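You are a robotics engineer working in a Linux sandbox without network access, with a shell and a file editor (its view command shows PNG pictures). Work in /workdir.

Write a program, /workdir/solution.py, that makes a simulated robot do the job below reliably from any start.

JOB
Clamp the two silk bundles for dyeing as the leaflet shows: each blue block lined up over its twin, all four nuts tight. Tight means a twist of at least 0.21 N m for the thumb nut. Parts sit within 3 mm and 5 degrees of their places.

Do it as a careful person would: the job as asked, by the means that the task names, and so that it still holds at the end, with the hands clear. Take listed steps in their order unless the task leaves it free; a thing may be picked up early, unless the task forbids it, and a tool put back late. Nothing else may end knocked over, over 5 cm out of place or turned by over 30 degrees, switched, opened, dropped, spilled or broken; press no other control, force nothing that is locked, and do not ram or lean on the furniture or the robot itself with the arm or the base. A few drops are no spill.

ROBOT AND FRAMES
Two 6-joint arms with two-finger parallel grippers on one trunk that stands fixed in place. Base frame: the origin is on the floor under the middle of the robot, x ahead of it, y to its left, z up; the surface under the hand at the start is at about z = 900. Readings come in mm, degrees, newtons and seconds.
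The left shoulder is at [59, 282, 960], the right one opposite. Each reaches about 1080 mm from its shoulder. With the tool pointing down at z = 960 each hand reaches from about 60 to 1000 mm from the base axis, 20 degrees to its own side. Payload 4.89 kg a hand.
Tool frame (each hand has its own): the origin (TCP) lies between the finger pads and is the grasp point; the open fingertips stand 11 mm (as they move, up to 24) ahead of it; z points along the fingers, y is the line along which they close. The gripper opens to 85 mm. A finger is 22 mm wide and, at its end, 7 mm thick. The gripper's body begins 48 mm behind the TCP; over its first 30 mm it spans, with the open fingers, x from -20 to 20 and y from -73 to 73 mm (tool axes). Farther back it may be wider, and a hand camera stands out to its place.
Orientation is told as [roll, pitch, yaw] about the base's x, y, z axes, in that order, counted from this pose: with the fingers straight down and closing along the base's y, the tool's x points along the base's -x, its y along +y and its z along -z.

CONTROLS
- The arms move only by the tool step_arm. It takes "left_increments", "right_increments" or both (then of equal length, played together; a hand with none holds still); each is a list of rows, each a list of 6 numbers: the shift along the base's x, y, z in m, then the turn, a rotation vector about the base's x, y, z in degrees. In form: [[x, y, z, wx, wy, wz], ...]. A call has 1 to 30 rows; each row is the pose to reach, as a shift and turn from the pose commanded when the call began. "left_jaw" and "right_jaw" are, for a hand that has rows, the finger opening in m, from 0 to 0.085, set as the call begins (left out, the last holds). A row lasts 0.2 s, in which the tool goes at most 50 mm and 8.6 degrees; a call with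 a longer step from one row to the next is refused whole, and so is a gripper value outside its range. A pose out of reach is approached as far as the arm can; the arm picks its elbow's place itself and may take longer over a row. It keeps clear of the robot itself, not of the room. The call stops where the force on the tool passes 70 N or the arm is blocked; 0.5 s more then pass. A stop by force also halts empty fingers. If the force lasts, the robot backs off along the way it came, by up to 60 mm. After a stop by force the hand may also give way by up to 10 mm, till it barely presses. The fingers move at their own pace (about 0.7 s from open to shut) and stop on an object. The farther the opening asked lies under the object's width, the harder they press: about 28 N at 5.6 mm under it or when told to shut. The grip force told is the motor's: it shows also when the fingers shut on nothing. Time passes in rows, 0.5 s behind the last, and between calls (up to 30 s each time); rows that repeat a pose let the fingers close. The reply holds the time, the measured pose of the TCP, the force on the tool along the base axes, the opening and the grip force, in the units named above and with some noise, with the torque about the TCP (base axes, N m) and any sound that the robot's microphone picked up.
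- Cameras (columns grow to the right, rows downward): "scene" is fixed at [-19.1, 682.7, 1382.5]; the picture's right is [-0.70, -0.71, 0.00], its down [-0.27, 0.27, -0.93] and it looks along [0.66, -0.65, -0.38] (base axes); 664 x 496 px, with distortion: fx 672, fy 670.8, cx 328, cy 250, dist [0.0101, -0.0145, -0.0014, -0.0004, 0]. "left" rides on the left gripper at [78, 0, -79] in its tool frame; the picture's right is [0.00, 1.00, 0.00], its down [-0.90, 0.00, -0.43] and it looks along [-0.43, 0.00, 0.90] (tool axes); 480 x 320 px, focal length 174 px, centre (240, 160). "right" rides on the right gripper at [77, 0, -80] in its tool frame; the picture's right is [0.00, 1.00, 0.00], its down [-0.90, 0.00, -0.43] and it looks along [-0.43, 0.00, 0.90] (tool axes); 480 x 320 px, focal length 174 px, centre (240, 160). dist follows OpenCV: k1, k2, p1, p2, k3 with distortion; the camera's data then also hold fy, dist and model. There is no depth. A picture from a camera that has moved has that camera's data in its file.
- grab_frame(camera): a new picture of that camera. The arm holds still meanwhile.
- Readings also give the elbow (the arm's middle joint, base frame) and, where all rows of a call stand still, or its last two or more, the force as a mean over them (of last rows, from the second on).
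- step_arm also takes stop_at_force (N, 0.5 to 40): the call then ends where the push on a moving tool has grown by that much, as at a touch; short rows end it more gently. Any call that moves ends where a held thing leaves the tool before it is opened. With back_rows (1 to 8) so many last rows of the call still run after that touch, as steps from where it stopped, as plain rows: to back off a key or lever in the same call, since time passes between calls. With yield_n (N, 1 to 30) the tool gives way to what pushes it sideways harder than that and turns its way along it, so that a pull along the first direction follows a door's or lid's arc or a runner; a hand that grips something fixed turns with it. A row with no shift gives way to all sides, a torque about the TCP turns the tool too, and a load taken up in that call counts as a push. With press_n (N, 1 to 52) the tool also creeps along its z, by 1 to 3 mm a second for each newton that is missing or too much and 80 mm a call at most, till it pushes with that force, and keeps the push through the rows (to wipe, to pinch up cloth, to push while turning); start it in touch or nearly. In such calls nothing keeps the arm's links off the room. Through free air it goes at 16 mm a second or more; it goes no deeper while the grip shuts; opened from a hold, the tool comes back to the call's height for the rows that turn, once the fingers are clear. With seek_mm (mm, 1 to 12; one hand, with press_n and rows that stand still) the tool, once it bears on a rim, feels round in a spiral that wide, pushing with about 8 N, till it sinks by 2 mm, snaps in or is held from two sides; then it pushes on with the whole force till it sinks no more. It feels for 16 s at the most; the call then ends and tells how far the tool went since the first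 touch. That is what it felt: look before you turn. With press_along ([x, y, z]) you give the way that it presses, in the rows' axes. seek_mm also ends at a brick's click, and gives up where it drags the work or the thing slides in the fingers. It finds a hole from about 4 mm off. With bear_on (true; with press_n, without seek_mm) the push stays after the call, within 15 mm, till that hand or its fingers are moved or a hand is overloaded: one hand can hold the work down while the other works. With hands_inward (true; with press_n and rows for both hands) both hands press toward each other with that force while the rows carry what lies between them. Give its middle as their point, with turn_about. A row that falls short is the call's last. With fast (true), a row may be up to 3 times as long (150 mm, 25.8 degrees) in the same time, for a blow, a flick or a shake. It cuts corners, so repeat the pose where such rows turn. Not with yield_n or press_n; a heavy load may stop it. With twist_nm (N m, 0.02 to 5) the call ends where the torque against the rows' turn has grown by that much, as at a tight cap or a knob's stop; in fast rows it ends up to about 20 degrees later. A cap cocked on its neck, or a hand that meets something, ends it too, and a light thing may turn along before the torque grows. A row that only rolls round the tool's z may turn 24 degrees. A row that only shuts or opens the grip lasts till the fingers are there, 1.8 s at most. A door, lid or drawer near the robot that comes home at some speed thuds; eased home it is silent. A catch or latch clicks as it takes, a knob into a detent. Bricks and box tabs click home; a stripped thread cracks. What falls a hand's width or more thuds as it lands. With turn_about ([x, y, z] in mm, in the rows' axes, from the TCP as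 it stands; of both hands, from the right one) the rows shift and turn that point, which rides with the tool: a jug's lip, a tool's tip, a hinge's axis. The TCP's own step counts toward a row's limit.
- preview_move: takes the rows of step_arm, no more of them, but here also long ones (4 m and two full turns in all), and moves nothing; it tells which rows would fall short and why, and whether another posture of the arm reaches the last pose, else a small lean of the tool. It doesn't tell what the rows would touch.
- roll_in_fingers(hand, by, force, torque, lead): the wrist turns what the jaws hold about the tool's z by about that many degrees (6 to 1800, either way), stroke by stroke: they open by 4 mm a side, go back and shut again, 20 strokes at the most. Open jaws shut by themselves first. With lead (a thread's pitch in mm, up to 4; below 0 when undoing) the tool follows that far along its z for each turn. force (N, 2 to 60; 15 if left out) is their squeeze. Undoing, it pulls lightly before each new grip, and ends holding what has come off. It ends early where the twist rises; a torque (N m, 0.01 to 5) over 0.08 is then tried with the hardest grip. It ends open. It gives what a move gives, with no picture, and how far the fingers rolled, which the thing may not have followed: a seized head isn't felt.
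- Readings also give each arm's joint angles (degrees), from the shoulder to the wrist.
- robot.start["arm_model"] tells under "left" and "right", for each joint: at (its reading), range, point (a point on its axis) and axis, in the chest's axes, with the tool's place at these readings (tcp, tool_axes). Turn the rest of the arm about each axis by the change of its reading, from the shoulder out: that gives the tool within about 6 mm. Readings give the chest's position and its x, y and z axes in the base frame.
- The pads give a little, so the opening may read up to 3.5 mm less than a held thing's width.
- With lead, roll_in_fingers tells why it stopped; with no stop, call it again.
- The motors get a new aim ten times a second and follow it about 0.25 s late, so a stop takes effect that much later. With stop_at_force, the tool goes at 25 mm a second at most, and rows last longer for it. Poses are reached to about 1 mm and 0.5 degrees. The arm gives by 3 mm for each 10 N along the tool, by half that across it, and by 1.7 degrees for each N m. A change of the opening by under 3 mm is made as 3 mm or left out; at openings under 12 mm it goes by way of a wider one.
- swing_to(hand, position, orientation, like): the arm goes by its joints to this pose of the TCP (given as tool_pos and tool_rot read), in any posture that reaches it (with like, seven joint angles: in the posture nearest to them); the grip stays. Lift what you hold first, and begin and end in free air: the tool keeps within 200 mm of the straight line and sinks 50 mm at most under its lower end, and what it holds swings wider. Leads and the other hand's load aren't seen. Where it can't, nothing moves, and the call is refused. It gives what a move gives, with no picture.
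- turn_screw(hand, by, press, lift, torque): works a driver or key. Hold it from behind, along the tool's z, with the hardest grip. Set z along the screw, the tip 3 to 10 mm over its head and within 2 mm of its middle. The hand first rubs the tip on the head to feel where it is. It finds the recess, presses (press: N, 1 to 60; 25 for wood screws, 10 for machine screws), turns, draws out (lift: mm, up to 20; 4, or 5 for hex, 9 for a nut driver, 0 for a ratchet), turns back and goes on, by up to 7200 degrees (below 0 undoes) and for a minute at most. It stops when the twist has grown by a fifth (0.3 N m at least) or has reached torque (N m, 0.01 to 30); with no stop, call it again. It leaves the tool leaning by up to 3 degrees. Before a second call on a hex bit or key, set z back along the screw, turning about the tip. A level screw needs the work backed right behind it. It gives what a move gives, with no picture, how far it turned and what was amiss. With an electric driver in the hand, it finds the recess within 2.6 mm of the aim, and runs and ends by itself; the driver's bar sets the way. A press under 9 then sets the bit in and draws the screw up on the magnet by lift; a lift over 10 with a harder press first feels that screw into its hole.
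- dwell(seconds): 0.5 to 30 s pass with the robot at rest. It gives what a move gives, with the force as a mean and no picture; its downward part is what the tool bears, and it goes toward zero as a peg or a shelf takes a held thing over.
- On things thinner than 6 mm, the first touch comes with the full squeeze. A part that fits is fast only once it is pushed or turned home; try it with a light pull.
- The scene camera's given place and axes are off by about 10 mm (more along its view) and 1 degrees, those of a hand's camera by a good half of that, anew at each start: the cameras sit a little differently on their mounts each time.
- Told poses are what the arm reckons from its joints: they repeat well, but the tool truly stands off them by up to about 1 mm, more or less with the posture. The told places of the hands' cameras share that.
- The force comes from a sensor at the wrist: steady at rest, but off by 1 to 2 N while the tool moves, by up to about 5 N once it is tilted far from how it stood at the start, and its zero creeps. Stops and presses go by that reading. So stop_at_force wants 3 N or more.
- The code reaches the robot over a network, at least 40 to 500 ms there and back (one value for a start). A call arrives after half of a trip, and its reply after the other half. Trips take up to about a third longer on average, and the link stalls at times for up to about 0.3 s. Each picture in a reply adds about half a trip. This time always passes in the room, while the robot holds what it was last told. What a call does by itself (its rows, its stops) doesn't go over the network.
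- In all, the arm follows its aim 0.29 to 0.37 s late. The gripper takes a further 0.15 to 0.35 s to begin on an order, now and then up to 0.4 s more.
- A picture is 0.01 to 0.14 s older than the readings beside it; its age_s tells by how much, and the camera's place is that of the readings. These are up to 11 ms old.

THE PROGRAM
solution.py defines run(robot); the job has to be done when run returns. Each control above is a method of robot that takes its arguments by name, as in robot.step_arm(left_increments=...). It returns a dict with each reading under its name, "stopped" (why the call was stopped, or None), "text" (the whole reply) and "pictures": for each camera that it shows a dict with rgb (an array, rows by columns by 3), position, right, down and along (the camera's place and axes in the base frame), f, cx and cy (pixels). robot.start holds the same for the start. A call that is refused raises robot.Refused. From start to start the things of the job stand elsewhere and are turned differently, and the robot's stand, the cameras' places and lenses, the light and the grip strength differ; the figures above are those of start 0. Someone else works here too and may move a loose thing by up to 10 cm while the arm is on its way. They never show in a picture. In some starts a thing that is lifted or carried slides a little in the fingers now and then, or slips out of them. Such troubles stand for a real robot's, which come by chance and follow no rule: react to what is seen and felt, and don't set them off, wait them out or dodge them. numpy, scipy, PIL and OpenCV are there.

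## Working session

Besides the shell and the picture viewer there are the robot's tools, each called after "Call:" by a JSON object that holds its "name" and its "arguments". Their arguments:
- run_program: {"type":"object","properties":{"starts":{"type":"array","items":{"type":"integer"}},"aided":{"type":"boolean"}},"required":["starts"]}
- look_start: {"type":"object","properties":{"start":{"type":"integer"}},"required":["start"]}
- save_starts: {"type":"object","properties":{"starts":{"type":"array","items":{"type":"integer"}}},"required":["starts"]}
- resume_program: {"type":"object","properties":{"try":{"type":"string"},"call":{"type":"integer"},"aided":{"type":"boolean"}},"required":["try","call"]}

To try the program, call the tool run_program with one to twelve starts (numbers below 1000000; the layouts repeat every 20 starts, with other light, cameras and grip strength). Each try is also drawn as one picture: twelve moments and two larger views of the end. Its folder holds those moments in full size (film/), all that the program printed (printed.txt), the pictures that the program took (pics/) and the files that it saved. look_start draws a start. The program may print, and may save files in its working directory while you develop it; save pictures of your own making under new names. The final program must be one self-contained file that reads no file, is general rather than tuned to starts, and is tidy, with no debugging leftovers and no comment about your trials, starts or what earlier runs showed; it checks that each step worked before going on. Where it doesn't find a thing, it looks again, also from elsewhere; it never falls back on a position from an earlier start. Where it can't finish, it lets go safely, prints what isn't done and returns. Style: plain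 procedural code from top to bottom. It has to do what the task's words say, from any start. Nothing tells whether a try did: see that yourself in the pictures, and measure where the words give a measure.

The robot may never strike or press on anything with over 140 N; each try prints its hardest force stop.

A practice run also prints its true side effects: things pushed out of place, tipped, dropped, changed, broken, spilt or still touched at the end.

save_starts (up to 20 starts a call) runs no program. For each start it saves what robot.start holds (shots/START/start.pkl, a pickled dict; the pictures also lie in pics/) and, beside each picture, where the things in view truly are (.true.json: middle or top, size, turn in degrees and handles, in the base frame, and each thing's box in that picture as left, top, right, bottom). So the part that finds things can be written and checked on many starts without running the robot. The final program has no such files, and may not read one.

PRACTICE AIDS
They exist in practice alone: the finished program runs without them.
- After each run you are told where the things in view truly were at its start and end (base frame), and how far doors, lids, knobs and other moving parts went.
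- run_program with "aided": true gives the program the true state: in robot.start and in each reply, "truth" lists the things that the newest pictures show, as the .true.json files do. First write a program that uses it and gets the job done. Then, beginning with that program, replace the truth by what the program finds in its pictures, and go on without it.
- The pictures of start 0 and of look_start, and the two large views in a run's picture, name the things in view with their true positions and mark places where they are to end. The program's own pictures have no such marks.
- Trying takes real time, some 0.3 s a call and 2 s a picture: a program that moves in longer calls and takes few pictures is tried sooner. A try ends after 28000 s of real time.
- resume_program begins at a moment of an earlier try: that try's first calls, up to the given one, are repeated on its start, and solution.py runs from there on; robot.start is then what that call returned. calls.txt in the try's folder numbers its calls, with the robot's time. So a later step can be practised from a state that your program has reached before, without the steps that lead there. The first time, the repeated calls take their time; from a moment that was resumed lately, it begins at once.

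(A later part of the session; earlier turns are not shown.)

```bash
cd /workdir && cat src/50_survey.py src/60_plan.py
```

```text
# ---------------------------------------------------------------- survey

def begin(robot):
    """Note how the robot stands; gives the hands' first pictures."""
    state.update(robot=robot, reply=robot.start, parts=[], base=None, leaflet=None, leaflet_margin=25.0,
                 surfaces={}, calibrated=set(), pose={}, jaw={}, held={}, gain={}, mount={}, told_mount={})
    views = []
    for hand in HANDS:
        state["pose"][hand], state["jaw"][hand], state["held"][hand] = measured(hand), 85.0, None
        state["mount"][hand] = np.eye(4)
        views.append(make_view(hand, robot.start["pictures"][hand], reading(hand, "width")))
    return views


def look_from(hand, x, y, z, yaw=0.0, pitch=0.0):
    """Take a picture from a place, or from as near to it as the hand can get; gives a list of views."""
    points = obstacles()
    for back in range(0, 200, 20):
        pose = tool_pose([x - back, y, z], yaw, pitch)
        if room(hand, pose, 85, points) > 0:
            travel(hand, pose, None if state["held"][hand] else 85)
            return [past_load(look(hand))]
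    return []


def find_base(views):
    """Find the bare base, looking from more places until it shows."""
    places = [(hand, x, y * SIDE[hand]) for x, y in ((620, 60), (740, 60), (480, 60), (620, 300)) for hand in HANDS]
    fresh = views
    while True:
        pose, _ = max([(None, 0.0)] + [spot_base(view) for view in fresh], key=lambda found: found[1])
        if pose is not None:
            return flat_pose(pose[0, 3], pose[1, 3], TABLE, yaw_of(pose))
        if not places:
            raise RuntimeError("the clamp base is not to be seen")
        hand, x, y = places.pop(0)
        take_turn(hand)
        fresh = look_from(hand, x, y, HIGH)
        views += fresh


def calibrate(hand):
    """Fit the camera's seat on the hand, and the base's place, to pictures of the base from several sides."""
    take_turn(hand)
    (x, y), side, views = state["base"][:2, 3], SIDE[hand], []
    for ahead, aside, z, yaw in ((20, 60, 1120, 0), (0, 130, 1090, 90), (0, 130, 1020, 90), (10, 70, 1020, 0),
                                 (0, 60, 1020, -90), (0, 50, 1090, -90), (70, 0, 1060, -15)):
        views += look_from(hand, x + ahead, y + aside * side, z, yaw * side)
    guess, _ = max([spot_base(view) for view in (views[0], views[-1])], key=lambda found: found[1])
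    if guess is None:
        return views, False
    pose = flat_pose(guess[0, 3], guess[1, 3], TABLE, yaw_of(guess))
    pose, _, _ = fit_shape(views, prisms("base"), pose, LYING, (14, 12, 10, 8, 6, 4, 2.5, 2), calibrate=True)
    state["calibrated"].add(hand)
    for view in views:
        view["mask"] = free_mask(view)
    state["base"], support, _ = fit_shape(views, prisms("base"), pose, LYING, (2, 1.5, 1.5), calibrate=True)
    return views, support > 0.7


def sweep(hand, extra=False):
    """Pictures of the table on this hand's side of the base; with extra, from further places."""
    take_turn(hand)
    (x, y), side = state["base"][:2, 3], SIDE[hand]
    places = [(20, 290, HIGH, 0), (-40, 130, 1150, 0), (70, 150, 1110, 0)]
    if extra:
        places = [(-120, 330, HIGH, 0), (150, 330, HIGH, 0), (160, 60, 1150, -20), (-110, 40, 1150, 0), (0, 60, 1130, 90)]
    return [view for ahead, aside, z, yaw in places for view in look_from(hand, x + ahead, y + aside * side, z, yaw * side)]


def map_parts(views):
    """Give each loose part its place from the views; gives the parts that are missing."""
    missing, allowed = [], open_table()
    for kind in KINDS:
        loose = [part for part in state["parts"]
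                 if part["kind"] == kind and "on_base" not in part and "in_hand" not in part]
        found = spot_parts(views, kind, allowed) if loose else []
        for part, (_, pose) in zip(loose, found + [(0, None)] * len(loose)):
            part["pose"] = pose
        missing += loose[len(found):]
    return missing


def search_askew(part, views):
    """Look closely, from several sides, where a missing part may lie on top of something else; note its pose."""
    kind, colour = part["kind"], KINDS[part["kind"]]["colour"]
    allowed = open_table() & covered(rectangle(840, 460), state["base"], 0) | covered(PLATE, state["base"], 4)
    twins = [other for other in state["parts"] if KINDS[other["kind"]]["colour"] == colour and pose_of(other) is not None]
    for twin in twins:
        allowed &= ~covered(footprint(twin["kind"]), pose_of(twin), 0)
    patches = candidates(views, footprint(kind), colour, TABLE + 22, range(0, KINDS[kind]["period"] or 1, 15), allowed, 2)
    for hand in HANDS:
        for place in [pose for _, pose in patches] + part["last_places"]:
            if (place[1, 3] - state["base"][1, 3]) * SIDE[hand] > -150:
                take_turn(hand)
                close = [view for yaw in (90, 0, -90) for view in look_from(hand, *place[:2, 3], CARRY + 25, yaw)]
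                pose, fit = fit_askew(close, kind, place, [pose_of(twin) for twin in twins])
                if fit > 0.6:
                    part.update(pose=pose, last_places=[pose])
                    return


def find_parts(views=()):
    """Map the loose parts, with fresh pictures unless some are given, and look further if one is missing."""
    views = list(views) or [view for hand in HANDS for view in sweep(hand)]
    for hand in HANDS:
        if not map_parts(views):
            return views
        views += sweep(hand, extra=True)
    for part in map_parts(views):
        search_askew(part, views)
    return views


def survey(robot):
    """Find the base and the leaflet, calibrate both hand cameras, and map the parts and the bare table."""
    views = begin(robot)
    for hand in HANDS:
        move(hand, at_level(state["pose"][hand], HIGH))
    state["base"] = find_base(views)
    state["leaflet"] = next((pose for pose in map(spot_leaflet, [views[1:2], views[:1]]) if pose is not None), None)
    views = []
    for hand in HANDS:
        for _ in range(3):
            close, fits = calibrate(hand)
            if fits:
                break
            state["mount"][hand] = np.eye(4)
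            state["base"] = find_base(close[:1])
        else:
            raise RuntimeError(f"the {hand} camera's pictures of the base don't agree")
        views += [close[0], close[-1]] + sweep(hand)
    leaflet = spot_leaflet(views)
    if leaflet is not None:
        state["leaflet"], state["leaflet_margin"] = leaflet, 7.0
    state["parts"] = [dict(kind=step[0], pose=None, last_places=[], doubted=[]) for step in STEPS]
    views = find_parts(views)
    bare = np.uint8(table_map(views, "table", TABLE)[0] > 0.5)
    state["bare"] = cv2.morphologyEx(bare, cv2.MORPH_CLOSE, np.ones((5, 5), np.uint8)) > 0
    for part in state["parts"]:
        if part["pose"] is not None:
            state["bare"] |= covered(footprint(part["kind"]), part["pose"], 10)


def fit_base(view):
    """Fit the base near where it is thought to be. True if its sides and one end show there."""
    for wide in ((), (14, 14, 10, 8)):
        pose, support, _ = fit_shape([view], prisms("base")[:1], state["base"], [4, 4, 0, 0, 0, 2], wide + (6, 4, 2.5, 2, 1.5))
        ends = [fit_shape([view], [(PLATE[corners], 0.0, PLATE_TOP, "plate")], pose, np.zeros(6), [1.5])
                for corners in ([3, 0], [1, 2])]
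        if support > 0.45 and max(end_support * end_sight for _, end_support, end_sight in ends) > 0.3:
            state["base"] = pose
            return True
    return False


def find_base_again(hand):
    """Look for the base round its last place, whatever has been built on it."""
    x, y = state["base"][:2, 3]
    for ahead, aside, z in ((-10, 30, 1120), (-40, 60, HIGH), (70, 0, 1170), (-110, 0, 1170)):
        for view in look_from(hand, x + ahead, y + aside * SIDE[hand], z):
            if fit_base(view):
                return
            last, yaw = state["base"], round(yaw_of(state["base"]))
            for _, guess in candidates([view], PLATE, "white", TABLE + 10, range(yaw - 60, yaw + 61, 5), count=3):
                state["base"] = fit_shape([view], prisms("base")[:1], guess, LYING)[0]
                if fit_base(view):
                    return
            state["base"] = last
    raise RuntimeError("the clamp base is not to be seen")


# ---------------------------------------------------------------- choosing grips

def grip_width(kind, across):
    return KINDS[kind]["size"][0 if across else 1]


def open_width(kind, across):
    return min(85.0, grip_width(kind, across) + 14)


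def tips_at(lean, opening):
    """The pose of a leaning tool whose fingertips reach down to the origin's level, with their pads over it."""
    along = tool_pose([0, 0, 0], 0, lean)[:3, 2]
    return tool_pose([0, 0, 11 * abs(along[0]) - 7 * along[2]] - (fingertip(opening) - 7) * along, 0, lean)


def grip_pose(kind, style, turn):
    """The tool's pose in a part's frame: the fingertips end just over the part's underside."""
    _, across, lean, offset = style
    return flat_pose(0, 0, 0, turn) @ flat_pose(offset, 0, 3.0) @ tips_at(lean, grip_width(kind, across))


def grip_styles(kind, final):
    """Ways to hold a part, as (hand, across its length, lean, offset); final ones are fit to put it on its seat."""
    bundle = KINDS[kind]["size"][1] > 50
    leans = (0,) if final and kind in ON_STUDS else (0, 12, -12, 24, -24) if final else (0, 12, -12, 24, -24, 40, -40)
    offsets = (0,) if final else (0, 25, -25) if kind == "bar" else (0, 12, -12) if bundle else (0,)
    crossings = (False, True) if bundle and not final else (False,)
    return [(hand, across, lean, offset) for hand in HANDS for across in crossings for lean in leans for offset in offsets]


def around(points, pose):
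    """The obstacles round a part; the fingertips may come close to whatever it rests on."""
    points = points[np.linalg.norm(points[:, :2] - pose[:2, 3], axis=1) < 450]
    points[points[:, 2] < pose[2, 3] + 1, 3] = -5
    return points


def room_to_come(hand, tool, opening, points):
    """The least room, up to 8 mm, at a tool pose and on the way down to it."""
    least = min(8.0, room(hand, tool, opening, points))
    for rise in (35, 65, CARRY - tool[2, 3]):
        if least > 0:
            stop = shifted(tool, [0, 0, rise]) if rise == 35 else above(hand, tool, tool[2, 3] + rise)
            least = min(least, room(hand, stop, opening, points))
    return least


def best_grips(kind, pose, styles, points):
    """For each style that works on a part at this pose: the least cost, and the turn of the hand that has it."""
    best = {}
    points = around(points, pose)
    for style in styles:
        hand, across, lean, offset = style
        for turn in range(90 * across, 360, KINDS[kind]["period"] or 15):
            tool = pose @ grip_pose(kind, style, turn)
            least = room_to_come(hand, tool, open_width(kind, across), points)
            if least > 0:
                cost = 3 * (8 - least) + 0.4 * abs(lean) + 0.5 * abs(offset) + 3 * across
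                cost += 0.03 * abs(arm_links(hand, tool)[1]) - 0.01 * SIDE[hand] * pose[1, 3]
                inward = (state["base"] - pose)[:2, 3] @ tool[:2, 0] / max(apart(state["base"], pose), 1)
                cost += 8 * (over_plate(pose) and inward > 0.6)
                best[style] = min(best.get(style, (np.inf, 0)), (cost, turn))
    return best


def cheapest_move(kind, target, picks, places):
    """The cheapest style that works at both ends, as a dict; or None."""
    shared = [(picks[style][0] + places[style][0], style) for style in picks if style in places]
    if not shared:
        return None
    cost, style = min(shared)
    return dict(cost=cost, style=style, hand=style[0], grip=grip_pose(kind, style, picks[style][1]),
                target=target @ flat_pose(0, 0, 0, places[style][1] - picks[style][1]))


def table_room(kind, yaw, points):
    """For each cell of the table map: how much bare table would lie round a part there."""
    free = np.uint8(state["bare"])
    cells = np.round((points[:, :2] - [MAP_X[0, 0], MAP_Y[0, 0]]) / CELL).astype(int)
    cells = cells[np.all((cells >= 0) & (cells < free.shape[::-1]), axis=1)]
    free[cells[:, 1], cells[:, 0]] = 0
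    clearance = CELL * cv2.distanceTransform(free, cv2.DIST_L2, 5)
    least = clearance
    for dx, dy in np.round(along_polygon(footprint(kind), 6)[0] @ rot("z", yaw)[:2, :2].T / CELL).astype(int):
        least = np.minimum(least, np.roll(clearance, (-dy, -dx), axis=(0, 1)))
    return least


def free_spots(kind, points, near):
    """Places on the bare table where a part can be put down, the roomiest and nearest first."""
    spots = []
    for yaw in range(0, KINDS[kind]["period"] or 1, 45):
        least = table_room(kind, yaw, points)
        merit = np.where(least > 7, np.minimum(least, 25) - 0.1 * np.hypot(MAP_X - near[0], MAP_Y - near[1]), -np.inf)
        for _ in range(6):
            cell = np.unravel_index(merit.argmax(), merit.shape)
            if np.isfinite(merit[cell]):
                spots.append((merit[cell], flat_pose(MAP_X[cell], MAP_Y[cell], TABLE, yaw)))
                merit[np.hypot(MAP_X - MAP_X[cell], MAP_Y - MAP_Y[cell]) < 50] = -np.inf
    return [pose for _, pose in sorted(spots, key=lambda entry: -entry[0])]


def plan_move(parts, seat):
    """The best move of one of these parts onto the seat or, failing that, to a spot from where that is possible."""
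    kind, target = parts[0]["kind"], state["base"] @ seat
    final, moves = grip_styles(kind, True), []
    for part in parts:
        points = obstacles(part)
        places = best_grips(kind, target, final, points)
        move_there = cheapest_move(kind, target, best_grips(kind, part["pose"], final, points), places)
        if move_there and tilt_of(part["pose"]) < 8:
            moves.append(dict(move_there, part=part, seat=inverse(state["base"]) @ move_there["target"]))
    for part in [] if moves else parts:
        points = obstacles(part)
        picks = best_grips(kind, part["pose"], grip_styles(kind, False), points)
        places = best_grips(kind, target, final, points)
        for spot in free_spots(kind, points, (state["base"][:2, 3] + target[:2, 3]) / 2) if picks else []:
            onward = cheapest_move(kind, target, best_grips(kind, spot, list(places), points), places)
            easiest = sorted(picks, key=picks.get)[:6]
            first = onward and cheapest_move(kind, spot, picks, best_grips(kind, spot, easiest, points))
            if first:
                moves.append(dict(first, cost=first["cost"] + onward["cost"], part=part, seat=None))
                if sum(move_aside["part"] is part for move_aside in moves) > 3:
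                    break
    return min(moves, key=lambda option: option["cost"]) if moves else None


def plan_clearing(part):
    """A move that takes a neighbour away from a part that no grip reaches."""
    others = [other for other in state["parts"] if other is not part and other.get("pose") is not None]
    for other in sorted(others, key=lambda option: apart(option["pose"], part["pose"]))[:3]:
        kind, points = other["kind"], obstacles(other)
        picks = best_grips(kind, other["pose"], grip_styles(kind, False), points)
        for spot in free_spots(kind, points, state["base"][:2, 3]) if picks else []:
            away = cheapest_move(kind, spot, picks, best_grips(kind, spot, sorted(picks, key=picks.get)[:6], points))
            if away and apart(spot, part["pose"]) > 110:
                return dict(away, part=other, seat=None)
    raise RuntimeError(f"the {part['kind']} can't be reached")


def plan_aside(hand):
    """A move that puts the held part on a free spot of the table."""
    part, points, now = state["held"][hand], obstacles(), state["pose"][hand]
    for spot in free_spots(part["kind"], points, now[:2, 3]):
        targets = [spot @ flat_pose(0, 0, 0, turn) for turn in range(0, 360, KINDS[part["kind"]]["period"] or 15)]
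        for target in sorted(targets, key=lambda option: abs(yaw_of(inverse(now @ part["in_hand"]) @ option))):
            if room_to_come(hand, target @ inverse(part["in_hand"]), part["opening"], around(points, target)) > 0:
                return dict(hand=hand, part=part, seat=None, target=target)
    raise RuntimeError(f"there is no room to put the {part['kind']} down")


def plan_slide(part):
    """How shut fingers can draw a part that no grip reaches into the open: (hand, tool pose, shift), or None."""
    kind, pose = part["kind"], part["pose"]
    points = around(obstacles(part), pose)
    top = pose[:3, 3] + [0, 0, KINDS[kind]["size"][2]]
    touches = [(room_to_come(hand, tool, 0, points) - 0.1 * abs(lean), hand, tool)
               for hand in HANDS for lean in (0, 20, -20, 35, -35) for yaw in range(0, 360, 30)
               for tool in [flat_pose(*top, yaw) @ tips_at(lean, 0)]]
    merit, hand, tool = max(touches, key=lambda touch: touch[0])
    spare = table_room(kind, yaw_of(pose), points)
    inward = np.degrees(np.arctan2(*(state["base"] - pose)[1::-1, 3]))
    for distance in (50, 75, 30) if merit > -3 else ():
        for turn in (0, 25, -25, 50, -50, 80, -80, 120, -120):
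            shift = rot("z", inward + turn) @ [distance, 0, 0]
            way = [shifted(pose, shift * share) for share in (0.3, 0.6, 1.0)]
            if (on_map(spare, [stop[:2, 3] for stop in way]).min() > 3
                    and room_to_come(hand, shifted(tool, shift), 0, points) > 0
                    and best_grips(kind, way[-1], grip_styles(kind, False), points)):
                return hand, tool, shift
    return None
```

```bash
cd /workdir && cat src/70_parts.py src/80_nuts.py; cat hooks.py exp.py drop_lib.py resume_lib.py build_exp.sh
```

```text
# ---------------------------------------------------------------- picking and placing

def refit_part(hand, part):
    """Look at a part where it should lie and note its pose. True if it is there.

    One poor picture is overruled once a new search has found the part at the same place.
    """
    view = look(hand)
    pose, fit = fit_part([view], part["kind"], part["pose"], (8, 6, 4, 2.5, 2, 1.5))
    if fit > 0.55 and apart(pose, part["pose"]) < 8:
        part["pose"] = pose
    elif not any(apart(place, part["pose"]) < 2 for place in part["doubted"]):
        part["doubted"].append(part["pose"])
        return False
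    return True


def rise(hand):
    """Go up from the work to carrying height."""
    move(hand, shifted(state["pose"][hand], [0, 0, LIFT]), step=14)
    return travel(hand, above(hand, state["pose"][hand], CARRY))


def fit_in_hand(view, kind, in_hand):
    """Fit a held part, which may have slid along the pads or swung between them."""
    along = np.abs(in_hand[1, :3]) < 0.5
    spread = np.r_[np.where(along, 6, 0.7), np.where(along, [1, 1, turn_spread(kind, 2)], 6)]
    pose, support, sight = fit_shape([view], prisms(kind), tool_of(view) @ in_hand, spread, (9, 7, 5, 3.5, 2.5, 2, 1.5))
    return inverse(tool_of(view)) @ pose, support * min(1.0, sight / 0.4)


def pick(plan):
    """Take a part up. False if it isn't where it was, or the grip fails."""
    hand, part, kind = plan["hand"], plan["part"], plan["part"]["kind"]
    width, opening = grip_width(kind, plan["style"][1]), open_width(kind, plan["style"][1])
    take_turn(hand)
    travel(hand, above(hand, part["pose"] @ plan["grip"], max(CARRY, part["pose"][2, 3] + 100)), opening)
    if not refit_part(hand, part):
        return False
    travel(hand, shifted(part["pose"] @ plan["grip"], [0, 0, 30]))
    if not refit_part(hand, part):
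        rise(hand)
        return False
    tool = part["pose"] @ plan["grip"]
    move(hand, shifted(tool, [0, 0, KINDS[kind]["size"][2] + 6]))
    blocked = lower(hand, tool[2, 3], 5) and measured(hand)[2, 3] > tool[2, 3] + 3
    if blocked or abs(set_jaw(hand, width - (6 if kind in SOFT else 9)) - width + 0.5) > 3.5:
        set_jaw(hand, opening)
        rise(hand)
        return False
    view = look(hand)
    pose, _, _ = fit_shape([view], prisms(kind), part["pose"], [0.5, 0.5, 0, 0, 0, turn_spread(kind, 0.5)], (2.5, 2, 1.5))
    lying = make_pose(carry(inverse(tool_of(view)), pose[:3, 3]) * [1, 0, 1] + [NEAR_BIAS, 0, 0], plan["grip"][:3, :3].T)
    part.update(pose=None, opening=opening, in_hand=lying, first=lying, first_seen=fit_in_hand(view, kind, lying)[0])
    part["seen"] = part["first_seen"]
    state["held"][hand] = part
    return True


def check_load(hand, view):
    """Follow how the held part has slid since it was taken. False if it is gone."""
    part = state["held"][hand]
    if not still_held(hand):
        return False
    seen, fit = fit_in_hand(view, part["kind"], part["seen"])
    if fit < 0.5:
        tries = [fit_in_hand(view, part["kind"], shifted(part["seen"], [dx, 0, 0])) for dx in (-7, 7, -14, 14)]
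        seen, fit = max(tries + [(seen, fit - 0.1)], key=lambda entry: entry[1])
    if fit < 0.4:
        return True
    first, up = part["first"], part["first"][:3, 2]
    slide, level = (seen - part["first_seen"])[:3, 3] * [1, 0, 1], np.cross(up, [0, 1, 0])
    if abs(slide @ level) < 2.5:  # one picture tells depth poorly, so a small slide is taken to be straight down
        ray = (first - state["told_mount"][hand])[:3, 3] * [1, 0, 1]
        slide = slide - ray * (slide @ level) / (ray @ level)
    swing = Rotation.from_matrix((seen @ inverse(part["first_seen"]))[:3, :3]).as_rotvec(degrees=True)[1]
    part["seen"] = seen
    part["in_hand"] = make_pose(first[:3, 3] + slide, rot("y", swing * (abs(swing) > 3)) @ first[:3, :3])
    return True


def release(hand, pose):
    """Open the fingers and go up; the part is taken to lie at pose."""
    part = state["held"][hand]
    set_jaw(hand, part["opening"])
    for key in ("opening", "in_hand", "first", "first_seen", "seen"):
        del part[key]
    part.update(pose=pose, last_places=[state["pose"][hand]], doubted=[])
    state["held"][hand] = None
    rise(hand)


def load_level(hand):
    """The height of the held part's underside."""
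    return (measured(hand) @ state["held"][hand]["in_hand"])[2, 3]


def start_nut(hand, free_force):
    """Give the held nut a part turn. True if it then withstands a light pull, as it does once its thread has caught."""
    level = measured(hand)[2, 3]
    for degrees in (20, 40):
        move(hand, at_level(state["pose"][hand], level - 1.5))
        play(hand, [[0, 0, 0, 0, 0, -turn] for turn in np.linspace(0, degrees, 6)])
        for height in (1.5, 3, 4.5, 6):
            follow(hand, [at_level(state["pose"][hand], level + height)] * 4)
            if free_force - reading(hand, "wrist_force")[2] > 1.8:
                move(hand, at_level(state["pose"][hand], level))
                return True
    return False


def put_on_studs(hand, goal):
    """Let a bar or nut down over its studs; if it lands on their tips, try beside that. True if it went on."""
    tool = goal @ inverse(state["held"][hand]["in_hand"])
    over_tips = shifted(tool, [0, 0, TABLE + STUD_TOP + 2.5 - goal[2, 3]])
    for aside in [np.zeros(2), *circle(1.0, 6)[[3, 0, 4, 2, 1, 5]], np.zeros(2)]:
        move(hand, at_level(state["pose"][hand], over_tips[2, 3] + 3))
        creep(hand, shifted(over_tips, tool[:3, :2] @ aside))
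        free_force = reading(hand, "wrist_force")[2]
        lower(hand, tool[2, 3] - 7, 8, 1.5)
        if load_level(hand) < goal[2, 3] + 2.5 or not still_held(hand):
            break
    else:
        play(hand, np.zeros((3, 6)), press_n=8, seek_mm=4)
    down = load_level(hand) < goal[2, 3] + 2.5
    return down and (state["held"][hand]["kind"] == "bar" or start_nut(hand, free_force))


def place(plan):
    """Carry the held part to its seat or spot and put it down. False if it gets lost on the way.

    A part that doesn't go on its seat is put on the table instead, to be taken anew.
    """
    hand, part = plan["hand"], plan["part"]

    def goal():
        return plan["target"] if plan["seat"] is None else state["base"] @ plan["seat"]

    def tool():
        return goal() @ inverse(part["in_hand"])

    for attempt in range(4):
        on_base = plan["seat"] is not None
        threading = on_base and part["kind"] in ON_STUDS
        gap = TABLE + STUD_TOP + 9 - goal()[2, 3] if threading else 20
        move(hand, shifted(state["pose"][hand], [0, 0, LIFT]), step=14)
        if not still_held(hand) or not bring_near(hand, shifted(tool(), [0, 0, gap])):
            return False
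        view = look(hand)
        if not check_load(hand, view):
            return False
        if on_base and not fit_base(past_load(view)):
            find_base_again(hand)
        if not travel(hand, shifted(tool(), [0, 0, gap])):
            return False
        view = look(hand)
        if not check_load(hand, view):
            return False
        if on_base:
            fit_base(past_load(view))
        if threading:
            down = put_on_studs(hand, goal())
        else:
            creep(hand, shifted(tool(), [0, 0, gap - 5]))
            lower(hand, tool()[2, 3] - 5)
            down = load_level(hand) < goal()[2, 3] + (5 if on_base else 9)
        if not still_held(hand):
            return False
        if down:
            release(hand, goal())
            return True
        if threading or attempt:
            plan.update(plan_aside(hand))
    raise RuntimeError(f"the {part['kind']} doesn't go down on its place")


def slide_clear(part):
    """Draw a part that no grip reaches into the open with shut fingertips."""
    slide = plan_slide(part)
    if slide is None:
        return False
    hand, tool, shift = slide
    take_turn(hand)
    travel(hand, above(hand, tool, CARRY), 0)
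    travel(hand, shifted(tool, [0, 0, 12]))
    lower(hand, tool[2, 3] - 4)
    rows = [np.r_[shift * share, 0, 0, 0] for share in np.r_[np.zeros(3), np.linspace(0, 1, 14)]]
    play(hand, rows, press_n=6, press_along=[0, 0, -1])
    rise(hand)
    return True


def sits_right(hand, part, seat):
    """Look at a part that has been put on its seat, and note where it is. True if it is well placed."""
    view = look(hand)
    if not fit_base(view):
        find_base_again(hand)
    part["pose"], fit = fit_part([view], part["kind"], state["base"] @ seat)
    if fit < 0.4:  # the other hand's camera may show it better
        take_turn(OTHER[hand])
        for view in look_from(OTHER[hand], *carry(state["base"], seat[:3, 3])[:2], CARRY):
            fit_base(view)
            part["pose"], fit = fit_part([view], part["kind"], state["base"] @ seat)
    off = inverse(state["base"] @ seat) @ part["pose"]
    limit = 3.5 if part["kind"] == "bar" else 1.9
    return fit >= 0.4 and np.linalg.norm(off[:2, 3]) < limit and abs(yaw_of(off)) < 3


def install(kind, seat):
    """Bring a loose part of this kind onto its seat, and see that it is there."""
    if any(pose_of(part) is None for part in state["parts"]):
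        find_parts()
    for _ in range(12):
        parts = [part for part in state["parts"] if part["kind"] == kind and "on_base" not in part and part["pose"] is not None]
        if not parts:
            find_parts()
            if all(part["pose"] is None for part in state["parts"] if part["kind"] == kind and "on_base" not in part):
                raise RuntimeError(f"no {kind} is to be found")
            continue
        plan = plan_move(parts, seat)
        if plan is None and any(slide_clear(part) for part in parts):
            find_parts()
            continue
        plan = plan or plan_clearing(parts[0])
        if not pick(plan):
            find_parts()
        elif not place(plan):
            release(plan["hand"], None)
            find_parts()
        elif plan["seat"] is not None and (kind == "nut" or sits_right(plan["hand"], plan["part"], plan["seat"])):
            plan["part"]["on_base"] = inverse(state["base"]) @ plan["part"].pop("pose")
            return
    raise RuntimeError(f"the {kind} doesn't come to sit on its place")


# ---------------------------------------------------------------- tightening

def hold_base(hand, end):
    """Bear down on the plate near one of its ends, on the robot's side, and stay there."""
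    find_base_again(hand)
    toward_robot = np.sign(carry(inverse(state["base"]), [0, 0, 0])[1])
    spot = state["base"] @ flat_pose(142 * end, 34 * toward_robot, PLATE_TOP, -90 * toward_robot)
    points = around(obstacles(), spot)
    tools = [spot @ flat_pose(0, 0, 0, turn) @ tips_at(lean, 0) for lean in (-15, -25) for turn in (0, 20, -20)]
    tool = max(tools, key=lambda option: min(room_to_come(hand, option, 0, points), 3))
    travel(hand, above(hand, tool, CARRY + 20), 0)
    travel(hand, shifted(tool, [0, 0, 12]))
    if not lower(hand, tool[2, 3] - 5):
        raise RuntimeError("the base is not under the holding hand")
    play(hand, np.zeros((6, 6)), press_n=25, press_along=[0, 0, -1], bear_on=True)


def over_nut(hand, stud, z, roll=None):
    """The upright tool pose on a stud's axis, with the wrist at this roll or as it is."""
    position = carry(state["base"], [stud, 0, 0]) * [1, 1, 0] + [0, 0, z]
    if roll is None:
        return tool_pose(position, yaw_of(state["pose"][hand]))
    return tool_pose(position, arm_links(hand, tool_pose(position), 10)[1] - roll)


def spin(hand, degrees, jaw, sink=0.0, **options):
    """Set the fingers, then roll the wrist clockwise as seen from above. True if it wasn't stopped."""
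    count = int(abs(degrees) / 23) + 1
    rows = [[0, 0, -sink * step / count, 0, 0, -degrees * step / count] for step in range(1, count + 1)]
    return play(hand, [[0] * 6] * (5 if jaw == NUT_SHUT else 3) + rows, jaw, **options)


def wrist_roll(hand):
    return arm_links(hand, state["pose"][hand], 10)[1]


def go_to_nut(hand, stud, z):
    """Step from nut to nut just over their tops."""
    clear = TABLE + STUD_TOP + 45
    if apart(state["pose"][hand], over_nut(hand, stud, z)) > 3:
        move(hand, at_level(state["pose"][hand], max(clear, state["pose"][hand][2, 3])))
        move(hand, over_nut(hand, stud, clear))
    move(hand, over_nut(hand, stud, z))


def gap_under(hand, stud):
    """Touch a nut's top with shut fingers; gives how far it still stands over the bar."""
    seated = TABLE + BAR_TOP + KINDS["nut"]["size"][2] + fingertip(0)
    go_to_nut(hand, stud, seated + 14)
    set_jaw(hand, 0)
    if not lower(hand, seated - 5):
        raise RuntimeError("a nut is not on its stud")
    gap = measured(hand)[2, 3] - seated
    move(hand, over_nut(hand, stud, seated + 14))
    return gap


def grip_level(gap):
    """The tool's height for turning a nut that stands so far over the bar."""
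    return TABLE + BAR_TOP + gap + 4.5 + fingertip(30)


def run_down(hand, stud, gap, depth):
    """Turn a nut down by depth mm. True if it met resistance before that."""
    set_jaw(hand, NUT_OPEN)
    degrees = 360 * depth / THREAD_PITCH
    strokes = int(degrees / 322) + 1
    stroke = degrees / strokes
    for _ in range(strokes):
        go_to_nut(hand, stud, grip_level(gap))
        spin(hand, -stroke / 2 - wrist_roll(hand), NUT_OPEN)
        sink = stroke / 360 * THREAD_PITCH
        free = spin(hand, stroke, NUT_SHUT, sink, twist_nm=0.12)
        set_jaw(hand, NUT_OPEN)
        if not free:
            return True
        gap -= sink
    return False


def tighten(hand, stud, torque):
    """Turn a seated nut on. True if the twist rose to the torque."""
    go_to_nut(hand, stud, grip_level(0))
    spin(hand, -40 - wrist_roll(hand), NUT_OPEN)
    state["reply"] = state["robot"].roll_in_fingers(hand=hand, by=120, lead=THREAD_PITCH, torque=torque, force=60)
    state["pose"][hand] = measured(hand)
    reached = "rose to the torque" in (state["reply"]["stopped"] or "")
    set_jaw(hand, NUT_OPEN)
    return reached


def clamp(end):
    """Run both nuts at one end of the base down evenly, and tighten them in turn. True if both are tight."""
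    studs = [stud for stud in STUDS if stud * end > 0]
    hand = "left" if carry(state["base"], [end * STATION, 0, 0])[1] > state["base"][1, 3] else "right"
    take_turn(OTHER[hand])
    hold_base(OTHER[hand], -end)
    travel(hand, over_nut(hand, studs[0], CARRY + 20, 0), NUT_OPEN)
    fit_base(look(hand))
    for _ in range(4):
        gaps = [gap_under(hand, stud) for stud in studs]
        if max(gaps) < 1.3 and np.ptp(gaps) < 0.6:
            break
        level = min(0.6, *gaps)
        for stud, gap in reversed(list(zip(studs, gaps))):
            if gap > level + 0.2:
                run_down(hand, stud, gap, gap - level)
    else:
        raise RuntimeError("a nut doesn't run down its stud")
    for stroke in range(10):
        if run_down(hand, studs[(stroke + 1) % 2], 0.0, 0.8 if stroke else 0.4):
            break
    firm = 0  # tightening one nut can slacken the other, so both have to hold on a second visit
    for turn, twist in enumerate(TWISTS, stroke):
        firm = firm + 1 if tighten(hand, studs[turn % 2], twist) else 0
        if firm == 4:
            break
    for working in (hand, OTHER[hand]):
        rise(working)
    return firm == 4


def let_go():
    """Put down what a hand still holds, and take both hands away."""
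    for hand in HANDS:
        try:
            if state["held"][hand] and not (still_held(hand) and place(plan_aside(hand))):
                release(hand, None)
            if 0 < state["jaw"][hand] < NUT_OPEN:
                set_jaw(hand, NUT_OPEN)
            rise(hand)
        except (RuntimeError, state["robot"].Refused) as trouble:
            print(f"The {hand} hand can't get clear: {trouble}.")


def run(robot):
    tightening = {-1: "tightening at the round block", 1: "tightening at the square block"}
    to_do = [f"{kind} at {x:+.0f} mm" for kind, x, _, _ in STEPS] + list(tightening.values())
    try:
        survey(robot)
        for kind, x, z, turn in STEPS:
            install(kind, flat_pose(x, 0, z, turn))
            to_do.pop(0)
        for end, step in tightening.items():
            if clamp(end):
                to_do.remove(step)
        for hand in HANDS:
            park(hand)
    except (RuntimeError, robot.Refused) as trouble:
        print(f"Stopped: {trouble}.")
        let_go()
    print(f"Not done: {', '.join(to_do)}." if to_do else "Both bundles are clamped and all four nuts are tight.")


# ======== development hooks
import pickle, time
np.set_printoptions(precision=2, suppress=True, linewidth=200)
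DEV = dict(n=0, t0=time.time(), verbose=True)
def ps(p): return 'None' if p is None else '(%.1f %.1f %.1f) y%.1f t%.1f' % (*p[:3, 3], yaw_of(p), tilt_of(p))
LOG = open('log.txt', 'w')
def log(*a): print('[%4.0f %4.0f]' % (state['reply']['time'], time.time() - DEV['t0']), *a, file=LOG, flush=True)
def look(hand):
    r = state["robot"].grab_frame(camera=hand)
    picture = r["pictures"][hand]
    DEV['truth'] = r.get('truth')
    view = make_view(hand, picture, reading(hand, "width"))
    keep = {k: v for k, v in state.items() if k not in ('robot', 'reply', 'surfaces', 'views')}
    pic = dict(picture); pic['rgb'] = cv2.imencode('.png', picture['rgb'])[1]
    pickle.dump((hand, pic, reading(hand, "width"), r.get('truth'), keep), open('v%03d.pkl' % DEV['n'], 'wb'))
    view['n'] = DEV['n']
    log('look', DEV['n'], hand, ps(measured(hand)), 'w', reading(hand, 'width'))
    DEV['n'] += 1
    return view
def short(x):
    if isinstance(x, dict) and 'target' in x and 'style' not in x: return 'aside(%s)' % ps(x['target'])
    if isinstance(x, np.ndarray): return ps(x) if x.shape == (4, 4) else str(x) if x.size < 8 else '..'
    if isinstance(x, dict):
        if 'image' in x: return 'v%s' % x.get('n')
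        if 'style' in x: return 'plan(%s %s cost %.0f tgt %s %s)' % (x['part']['kind'], x['style'], x['cost'], ps(x['target']), 'relay' if x['seat'] is None else '')
        if 'kind' in x: return '%s@%s' % (x['kind'], ps(x.get('pose')))
        return '{}'
    if isinstance(x, (list, tuple)): return '[' + ' '.join(short(e) for e in x[:4]) + ']'
    if isinstance(x, (float, np.floating)): return '%.2f' % x
    return str(x)
def true_of(kind, near):
    T = [t for t in DEV.get('truth') or [] if kind in t['name'].split() and 'city' not in t['name']]
    if not T or near is None: return ''
    t = min(T, key=lambda t: np.linalg.norm(np.array(t['centre'][:2]) - near[:2, 3]))
    return 'TRUE %s y%d t%d' % ([int(c) for c in t['centre']], t['yaw'], t['tilt'])
def traced(name, extra=None):
    f = globals()[name]
    def g(*a, **k):
        try: r = f(*a, **k)
        except Exception as e:
            log(name, 'RAISED', repr(e)); raise
        log(name, *[short(e) for e in a], '->', short(r), extra(*a) if extra else '')
        return r
    globals()[name] = g
def _mount(hand):
    M = state['mount'][hand]; return '%s %s %s' % (ps(state['base']), M[:3, 3], Rotation.from_matrix(M[:3, :3]).as_rotvec(degrees=True))
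def _load(hand, view):
    p = state['held'][hand]
    return 'in_hand %s seen-first %s %s | %s' % (p['in_hand'][:3, 3], p['seen'][:3, 3] - p['first_seen'][:3, 3], ps(tool_of(view) @ p['in_hand']), true_of(p['kind'], tool_of(view)))
traced('calibrate', _mount); traced('spot_leaflet'); traced('plan_move'); traced('plan_slide'); traced('pick'); traced('place')
traced('map_parts', lambda v: ' '.join('%s(%.0f %.0f %.0f)' % (p['kind'][:2], *p['pose'][:3, 3]) for p in state['parts'] if p.get('pose') is not None))
traced('refit_part', lambda h, p: true_of(p['kind'], p['pose'])); traced('check_load', _load); traced('fit_in_hand')
traced('fit_base', lambda v: ps(state['base']) + ' ' + true_of('base', state['base'])); traced('find_base_again')
traced('put_on_studs'); traced('load_level'); traced('sits_right', lambda h, p, s: ps(inverse(state['base'] @ s) @ p['pose']) + ' ' + true_of(p['kind'], p['pose']))
traced('gap_under'); traced('run_down'); traced('tighten', lambda *a: ''); traced('hold_base'); traced('install'); traced('clamp')
_play = play
def play(hand, rows, jaw=None, **o):
    r = _play(hand, rows, jaw, **o)
    if o or not r:
        x = state['reply']
        notes = [l for l in x['text'].split('\n') if not l.startswith(('time', 'left_', 'right_', 'chest', 'left joints', 'right joints'))]
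        log('   play', hand, len(rows), o, ps(measured(hand)), 'F', reading(hand, 'wrist_force'), 'T', reading(hand, 'torque'), 'w', reading(hand, 'width'), notes)
    return r
_run = run
def run(robot):
    roll = robot.roll_in_fingers
    class R:
        def __getattr__(self, n): return getattr(robot, n)
        def roll_in_fingers(self, **k):
            x = roll(**k); h = k['hand']
            log('   roll', k, x[h + '_tool_pos'], x[h + '_tool_rot'], 'T', x[h + '_torque'], [(q, x[q]) for q in x if not q.startswith(('left', 'right', 'chest', 'text', 'pict', 'time', 'truth'))])
            return x
    _run(R()); log('END')
traced('creep', lambda h, g: 'err %s yaw %.2f' % ((measured(h) - g)[:3, 3], yaw_of(inverse(g) @ measured(h))))
traced('slide_clear'); traced('find_parts')
traced('start_nut'); traced('plan_aside')
_tighten = tighten
def tighten(hand, stud, torque):
    r = _tighten(hand, stud, torque)
    if 'truth' in state['robot'].start:
        DEV['truth'] = state["robot"].grab_frame(camera=hand).get('truth'); log('   nut', stud, true_of('nut', state['pose'][hand]))
    return r
_play2 = play
def play(hand, rows, jaw=None, **o):
    r = _play2(hand, rows, jaw, **o)
    if len(rows) == 4 and rows[0][2] > 0 and np.allclose(rows[0], rows[3]): log('   pull', reading(hand, 'wrist_force'), ps(measured(hand)))
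    return r
traced('search_askew', lambda p, v: ps(p['pose'])); traced('fit_askew')
_go_by = go_by
def go_by(hand, stops, jaw=None):
    if state['held'][hand]: log('   go_by', ' '.join('(%.0f %.0f %.0f y%.0f)' % (*s[:3, 3], yaw_of(s)) for s in stops))
    return _go_by(hand, stops, jaw)
traced('plan_clearing')
RESTORE='/workdir/runs/029_start513/v168.pkl'; FIRST=4; LAST=10
DROPS = {'bar': [('lane', 0.5, 0), ('entry', 0.3, 0), ('entry', 1.0, 0)], 'nut': [('lane', 0.5, 0), ('lane', 1.0, 0), ('entry', 0.5, 0), ('entry', 1.0, 0)]}
_restore = restore
def restore(robot, f):
    _restore(robot, f)
    p = [p for p in state['parts'] if p['kind'] == 'square'][0]
    p.pop('pose'); p['on_base'] = flat_pose(85, 0, 35, 45)
_go_by3 = go_by
def go_by(hand, stops, jaw=None):
    part = state['held'][hand]
    if part and DROPS.get(part['kind']):
        leg, share, aside = DROPS[part['kind']][0]
        entry = len(stops) == 2 and over_plate(stops[-1]) and apart(stops[0], stops[-1]) > 30
        if (leg == 'entry' and entry) or (leg == 'lane' and len(stops) > 4):
            DROPS[part['kind']].pop(0)
            poses = [p for a, b in zip(stops, stops[1:]) if not np.allclose(a, b, atol=0.01) for p in line(hand, a, b, 8 if entry else 30)]
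            n = max(1, int(round(share * len(poses))))
            follow(hand, [shifted(p, [0, aside * (i + 1) / n, 0]) for i, p in enumerate(poses[:n])])
            j = state['jaw'][hand]
            follow(hand, [state['pose'][hand]] * 5, j + 18)
            follow(hand, [state['pose'][hand]] * 5, j)
            log('DROP', part['kind'], leg, share, ps(measured(hand)), reading(hand, 'width'))
            if not still_held(hand): return False
            return travel(hand, stops[-1])
    return _go_by3(hand, stops, jaw)
def run(robot):
    restore(robot, RESTORE)
    for kind, x, z, turn in STEPS[FIRST:LAST]:
        try: install(kind, flat_pose(x, 0, z, turn))
        except RuntimeError as e:
            print('FAILED', e); return
    print('all in')


def restore(robot, f):
    keep = pickle.load(open(f, 'rb'))[4]
    state.update(keep)
    state.update(robot=robot, reply=robot.start, surfaces={})
    for hand in HANDS:
        if state["held"][hand] is None or np.linalg.norm((state["pose"][hand] - measured(hand))[:3, 3]) > 1.5:
            state["pose"][hand] = measured(hand)


def truth_near(hand, kind):
    DEV['truth'] = state["robot"].grab_frame(camera=hand).get('truth')
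    return true_of(kind, state["pose"][hand])
#!/bin/bash
cd /workdir; cat src/*.py hooks.py resume_lib.py drop_lib.py exp.py > solution.py; python -m py_compile solution.py
```

```bash
cd /workdir && ls runs | tail -12; cat dev.py; ls runs/030_start513 | head -20; grep -E "DROP|plan_|slide_clear|install|search_askew" runs/030_start513/log.txt | head -40 | cut -c1-220
```

```text
024_start215
024_start216
024_start218
024_start224
026_start210
027_start210
028_start507
028_start511
028_start513
028_start519
029_start513
030_start513
import glob,pickle,numpy as np,cv2
src=''.join(open(f).read() for f in sorted(glob.glob('/workdir/src/*.py')))
exec(compile(src,'sol','exec'))
np.set_printoptions(precision=2,suppress=True,linewidth=170)
def reset():
    state.clear()
    state.update(gain={},mount={h:np.eye(4) for h in HANDS},told_mount={},calibrated=set(),pose={},surfaces={})
def oldview(f,hand='left'):
    pic,r,t=pickle.load(open(f,'rb'))
    ro=r[hand+'_tool_rot']; state['pose'][hand]=tool_pose(r[hand+'_tool_pos'],ro[2],ro[1],ro[0])
    v=make_view(hand,pic,r[hand+'_width']); v['tool']=state['pose'][hand]; v['truth']=t
    state['told_mount'].setdefault(hand,inverse(v['tool'])@v['told'])
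    return v
def show(v,items=(),scale=3,crop=None,mask=True):
    im=np.clip(v['image'][...,::-1]*115,0,255).astype(np.uint8)
    im=cv2.resize(im,None,fx=scale,fy=scale,interpolation=cv2.INTER_CUBIC)
    m=v['mask']
    if mask:
        cs,_=cv2.findContours(cv2.resize(m.astype(np.uint8),None,fx=scale,fy=scale),cv2.RETR_LIST,cv2.CHAIN_APPROX_NONE)
        cv2.drawContours(im,cs,-1,(255,0,255),1)
    for kind,pose in items:
        for pr in (prisms(kind) if isinstance(kind,str) else kind):
            w,p,n,_=outline(v,pose,pr)
            for q in p:
                if abs(q).max()<2000: cv2.circle(im,tuple(np.round((q+.5)*scale-.5).astype(int).tolist()),1,(0,0,255),-1)
            (w,p,n,_),_,_=find_edges(v,pose,pr,2)
            for q in p: cv2.circle(im,tuple(np.round((q+.5)*scale-.5).astype(int).tolist()),1,(0,255,0),-1)
    if crop: im=im[crop[1]*scale:crop[3]*scale,crop[0]*scale:crop[2]*scale]
    return im
def ps(p): return '(%.2f %.2f %.2f) y%.2f t%.2f'%(*p[:3,3],yaw_of(p),tilt_of(p))
def startviews(i):
    s=pickle.load(open(f'/workdir/shots/{i}/start.pkl','rb')); out=[]
    for h in HANDS:
        ro=s[h+'_tool_rot']; state['pose'][h]=tool_pose(s[h+'_tool_pos'],ro[2],ro[1],ro[0]); v=make_view(h,s['pictures'][h],85)
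        state['told_mount'][h]=inverse(tool_pose(s[h+'_tool_pos'],ro[2],ro[1],ro[0]))@v['told']; out.append(v)
    return out
def loadview(f,use_state=False):
    hand,pic,w,truth,keep=pickle.load(open(f,'rb'))
    pic['rgb']=cv2.imdecode(pic['rgb'],1)
    if use_state: state.update(keep); state.setdefault('surfaces',{})
    v=make_view(hand,pic,w); v['truth']=truth; v['keep']=keep; v['file']=f
    if 'set_load' in globals(): set_load(v,keep['held'][hand])
    return v
def loadrun(d,n=None):
    fs=sorted(glob.glob(d+'/v*.pkl'))[:n]
    reset(); loadview(fs[-1],True)
    vs=[loadview(f) for f in fs]
    T={}
    for v in vs:
        for t in v['truth'] or []: T[(t['name'],tuple(t['centre']))]=t
    return vs,list(T.values())
def kind_of(name):
    for k in ('white','yellow','round','square','bar','nut','base','leaflet'):
        if k in name.split() and 'city' not in name: return k
calls.txt
film
film.png
log.txt
pics
printed.txt
solution.py
v000.pkl
v001.pkl
v002.pkl
v003.pkl
v004.pkl
v005.pkl
v006.pkl
v007.pkl
v008.pkl
v009.pkl
v010.pkl
v011.pkl
v012.pkl
[1068  516] plan_move [bar@(803.2 -60.2 900.0) y91.9 t0.0 bar@(771.4 360.0 900.0) y100.4 t0.0] (-85.0 0.0 50.0) y-0.0 t0.0 -> plan(bar ('left', False, 0, 0) cost 0 tgt (654.7 104.7 950.0) y89.9 t0.0 ) 
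[1094  537] DROP bar lane 0.5 (748.7 189.5 961.8) y-86.4 t0.2 14.8
[1119  555] plan_move [bar@(803.3 -60.3 900.0) y91.9 t0.0 bar@(749.0 189.6 900.0) y94.0 t0.0] (-85.0 0.0 50.0) y-0.0 t0.0 -> plan(bar ('left', False, 0, 0) cost 5 tgt (654.7 104.7 950.0) y89.9 t0.0 ) 
[1150  575] DROP bar entry 0.3 (700.5 104.3 1008.4) y-89.8 t0.2 14.8
[1235  643] search_askew bar@(700.3 104.9 915.0) y94.4 t0.3 [v13 v14 v15 v16] -> None (700.3 104.9 915.0) y94.4 t0.3
[1235  643] plan_move [bar@(803.2 -60.3 900.0) y91.9 t0.0 bar@(700.3 104.9 915.0) y94.4 t0.3] (-85.0 0.0 50.0) y-0.0 t0.0 -> plan(bar ('right', False, 0, 0) cost 7 tgt (655.6 104.7 950.0) y-90.0 t0.0 ) 
[1284  676] DROP bar entry 1.0 (655.9 104.0 1008.4) y-89.9 t0.2 14.8
[1376  748] search_askew bar@(655.2 105.2 949.7) y90.0 t1.3 [v36 v37 v38 v39] -> None (655.2 105.2 949.7) y90.0 t1.3
[1402  772] search_askew bar@(699.9 105.1 915.8) y94.4 t2.1 [v36 v37 v38 v39] -> None (699.9 105.1 915.8) y94.4 t2.1
[1402  772] plan_move [bar@(655.2 105.2 949.7) y90.0 t1.3 bar@(699.9 105.1 915.8) y94.4 t2.1] (-85.0 0.0 50.0) y-0.0 t0.0 -> plan(bar ('left', False, 0, 0) cost 2 tgt (655.8 104.8 950.0) y89.9 t0.0 ) 
[1444  804] install bar (-85.0 0.0 50.0) y-0.0 t0.0 -> None 
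[1444  805] plan_move [bar@(699.9 105.1 915.8) y94.4 t2.1] (85.0 0.0 50.0) y-0.0 t0.0 -> None 
[1444  805] plan_slide bar@(699.9 105.1 915.8) y94.4 t2.1 -> None 
[1444  805] slide_clear bar@(699.9 105.1 915.8) y94.4 t2.1 -> False 
[1444  807] plan_clearing bar@(699.9 105.1 915.8) y94.4 t2.1 -> plan(nut ('left', False, 0, 0) cost 0 tgt (750.0 -32.0 900.0) y-15.0 t0.0 relay) 
[1469  825] DROP nut lane 0.5 (760.5 -11.2 961.1) y-25.3 t0.2 21.2
[1554  894] search_askew bar@(699.6 105.0 915.8) y94.4 t4.7 [v67 v68 v69 v70] -> None (699.6 105.0 915.8) y94.4 t4.7
[1554  895] plan_move [bar@(699.6 105.0 915.8) y94.4 t4.7] (85.0 0.0 50.0) y-0.0 t0.0 -> None 
[1554  895] plan_slide bar@(699.6 105.0 915.8) y94.4 t4.7 -> None 
[1554  895] slide_clear bar@(699.6 105.0 915.8) y94.4 t4.7 -> False 
[1554  897] plan_clearing bar@(699.6 105.0 915.8) y94.4 t4.7 -> plan(nut ('left', False, 0, 0) cost 1 tgt (784.0 -62.0 900.0) y-120.0 t0.0 relay) 
[1593  926] DROP nut lane 1.0 (784.3 -62.5 960.7) y-90.0 t0.2 21.6
[1680 1011] search_askew bar@(700.4 104.8 915.4) y94.5 t0.6 [v89 v90 v91 v92] -> None (700.4 104.8 915.4) y94.5 t0.6
[1680 1011] plan_move [bar@(700.4 104.8 915.4) y94.5 t0.6] (85.0 0.0 50.0) y-0.0 t0.0 -> None 
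[1680 1012] plan_slide bar@(700.4 104.8 915.4) y94.5 t0.6 -> None 
[1680 1012] slide_clear bar@(700.4 104.8 915.4) y94.5 t0.6 -> False 
[1680 1015] plan_clearing bar@(700.4 104.8 915.4) y94.5 t0.6 -> plan(nut ('left', False, 0, 0) cost 1 tgt (794.0 -6.0 900.0) y-30.0 t0.0 relay) 
[1728 1062] plan_move [bar@(700.4 104.8 915.4) y94.5 t0.6] (85.0 0.0 50.0) y-0.0 t0.0 -> None 
[1728 1062] plan_slide bar@(700.4 104.8 915.4) y94.5 t0.6 -> None 
[1728 1062] slide_clear bar@(700.4 104.8 915.4) y94.5 t0.6 -> False 
[1728 1066] plan_clearing bar@(700.4 104.8 915.4) y94.5 t0.6 -> plan(nut ('right', False, 0, 0) cost 0 tgt (794.0 -6.0 900.0) y-30.0 t0.0 relay) 
[1771 1115] plan_move [bar@(700.4 104.8 915.4) y94.5 t0.6] (85.0 0.0 50.0) y-0.0 t0.0 -> None 
[1771 1115] plan_slide bar@(700.4 104.8 915.4) y94.5 t0.6 -> None 
[1771 1115] slide_clear bar@(700.4 104.8 915.4) y94.5 t0.6 -> False 
[1771 1118] plan_clearing bar@(700.4 104.8 915.4) y94.5 t0.6 -> plan(nut ('right', False, 0, 0) cost 0 tgt (794.0 -6.0 900.0) y-30.0 t0.0 relay) 
[1805 1157] plan_move [bar@(700.4 104.8 915.4) y94.5 t0.6] (85.0 0.0 50.0) y-0.0 t0.0 -> None 
[1805 1158] plan_slide bar@(700.4 104.8 915.4) y94.5 t0.6 -> None 
[1805 1158] slide_clear bar@(700.4 104.8 915.4) y94.5 t0.6 -> False 
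[1805 1161] plan_clearing bar@(700.4 104.8 915.4) y94.5 t0.6 -> plan(nut ('right', False, 0, 0) cost 0 tgt (794.0 -6.0 900.0) y-30.0 t0.0 relay) 
[1839 1195] plan_move [bar@(700.4 104.8 915.4) y94.5 t0.6] (85.0 0.0 50.0) y-0.0 t0.0 -> None 
```

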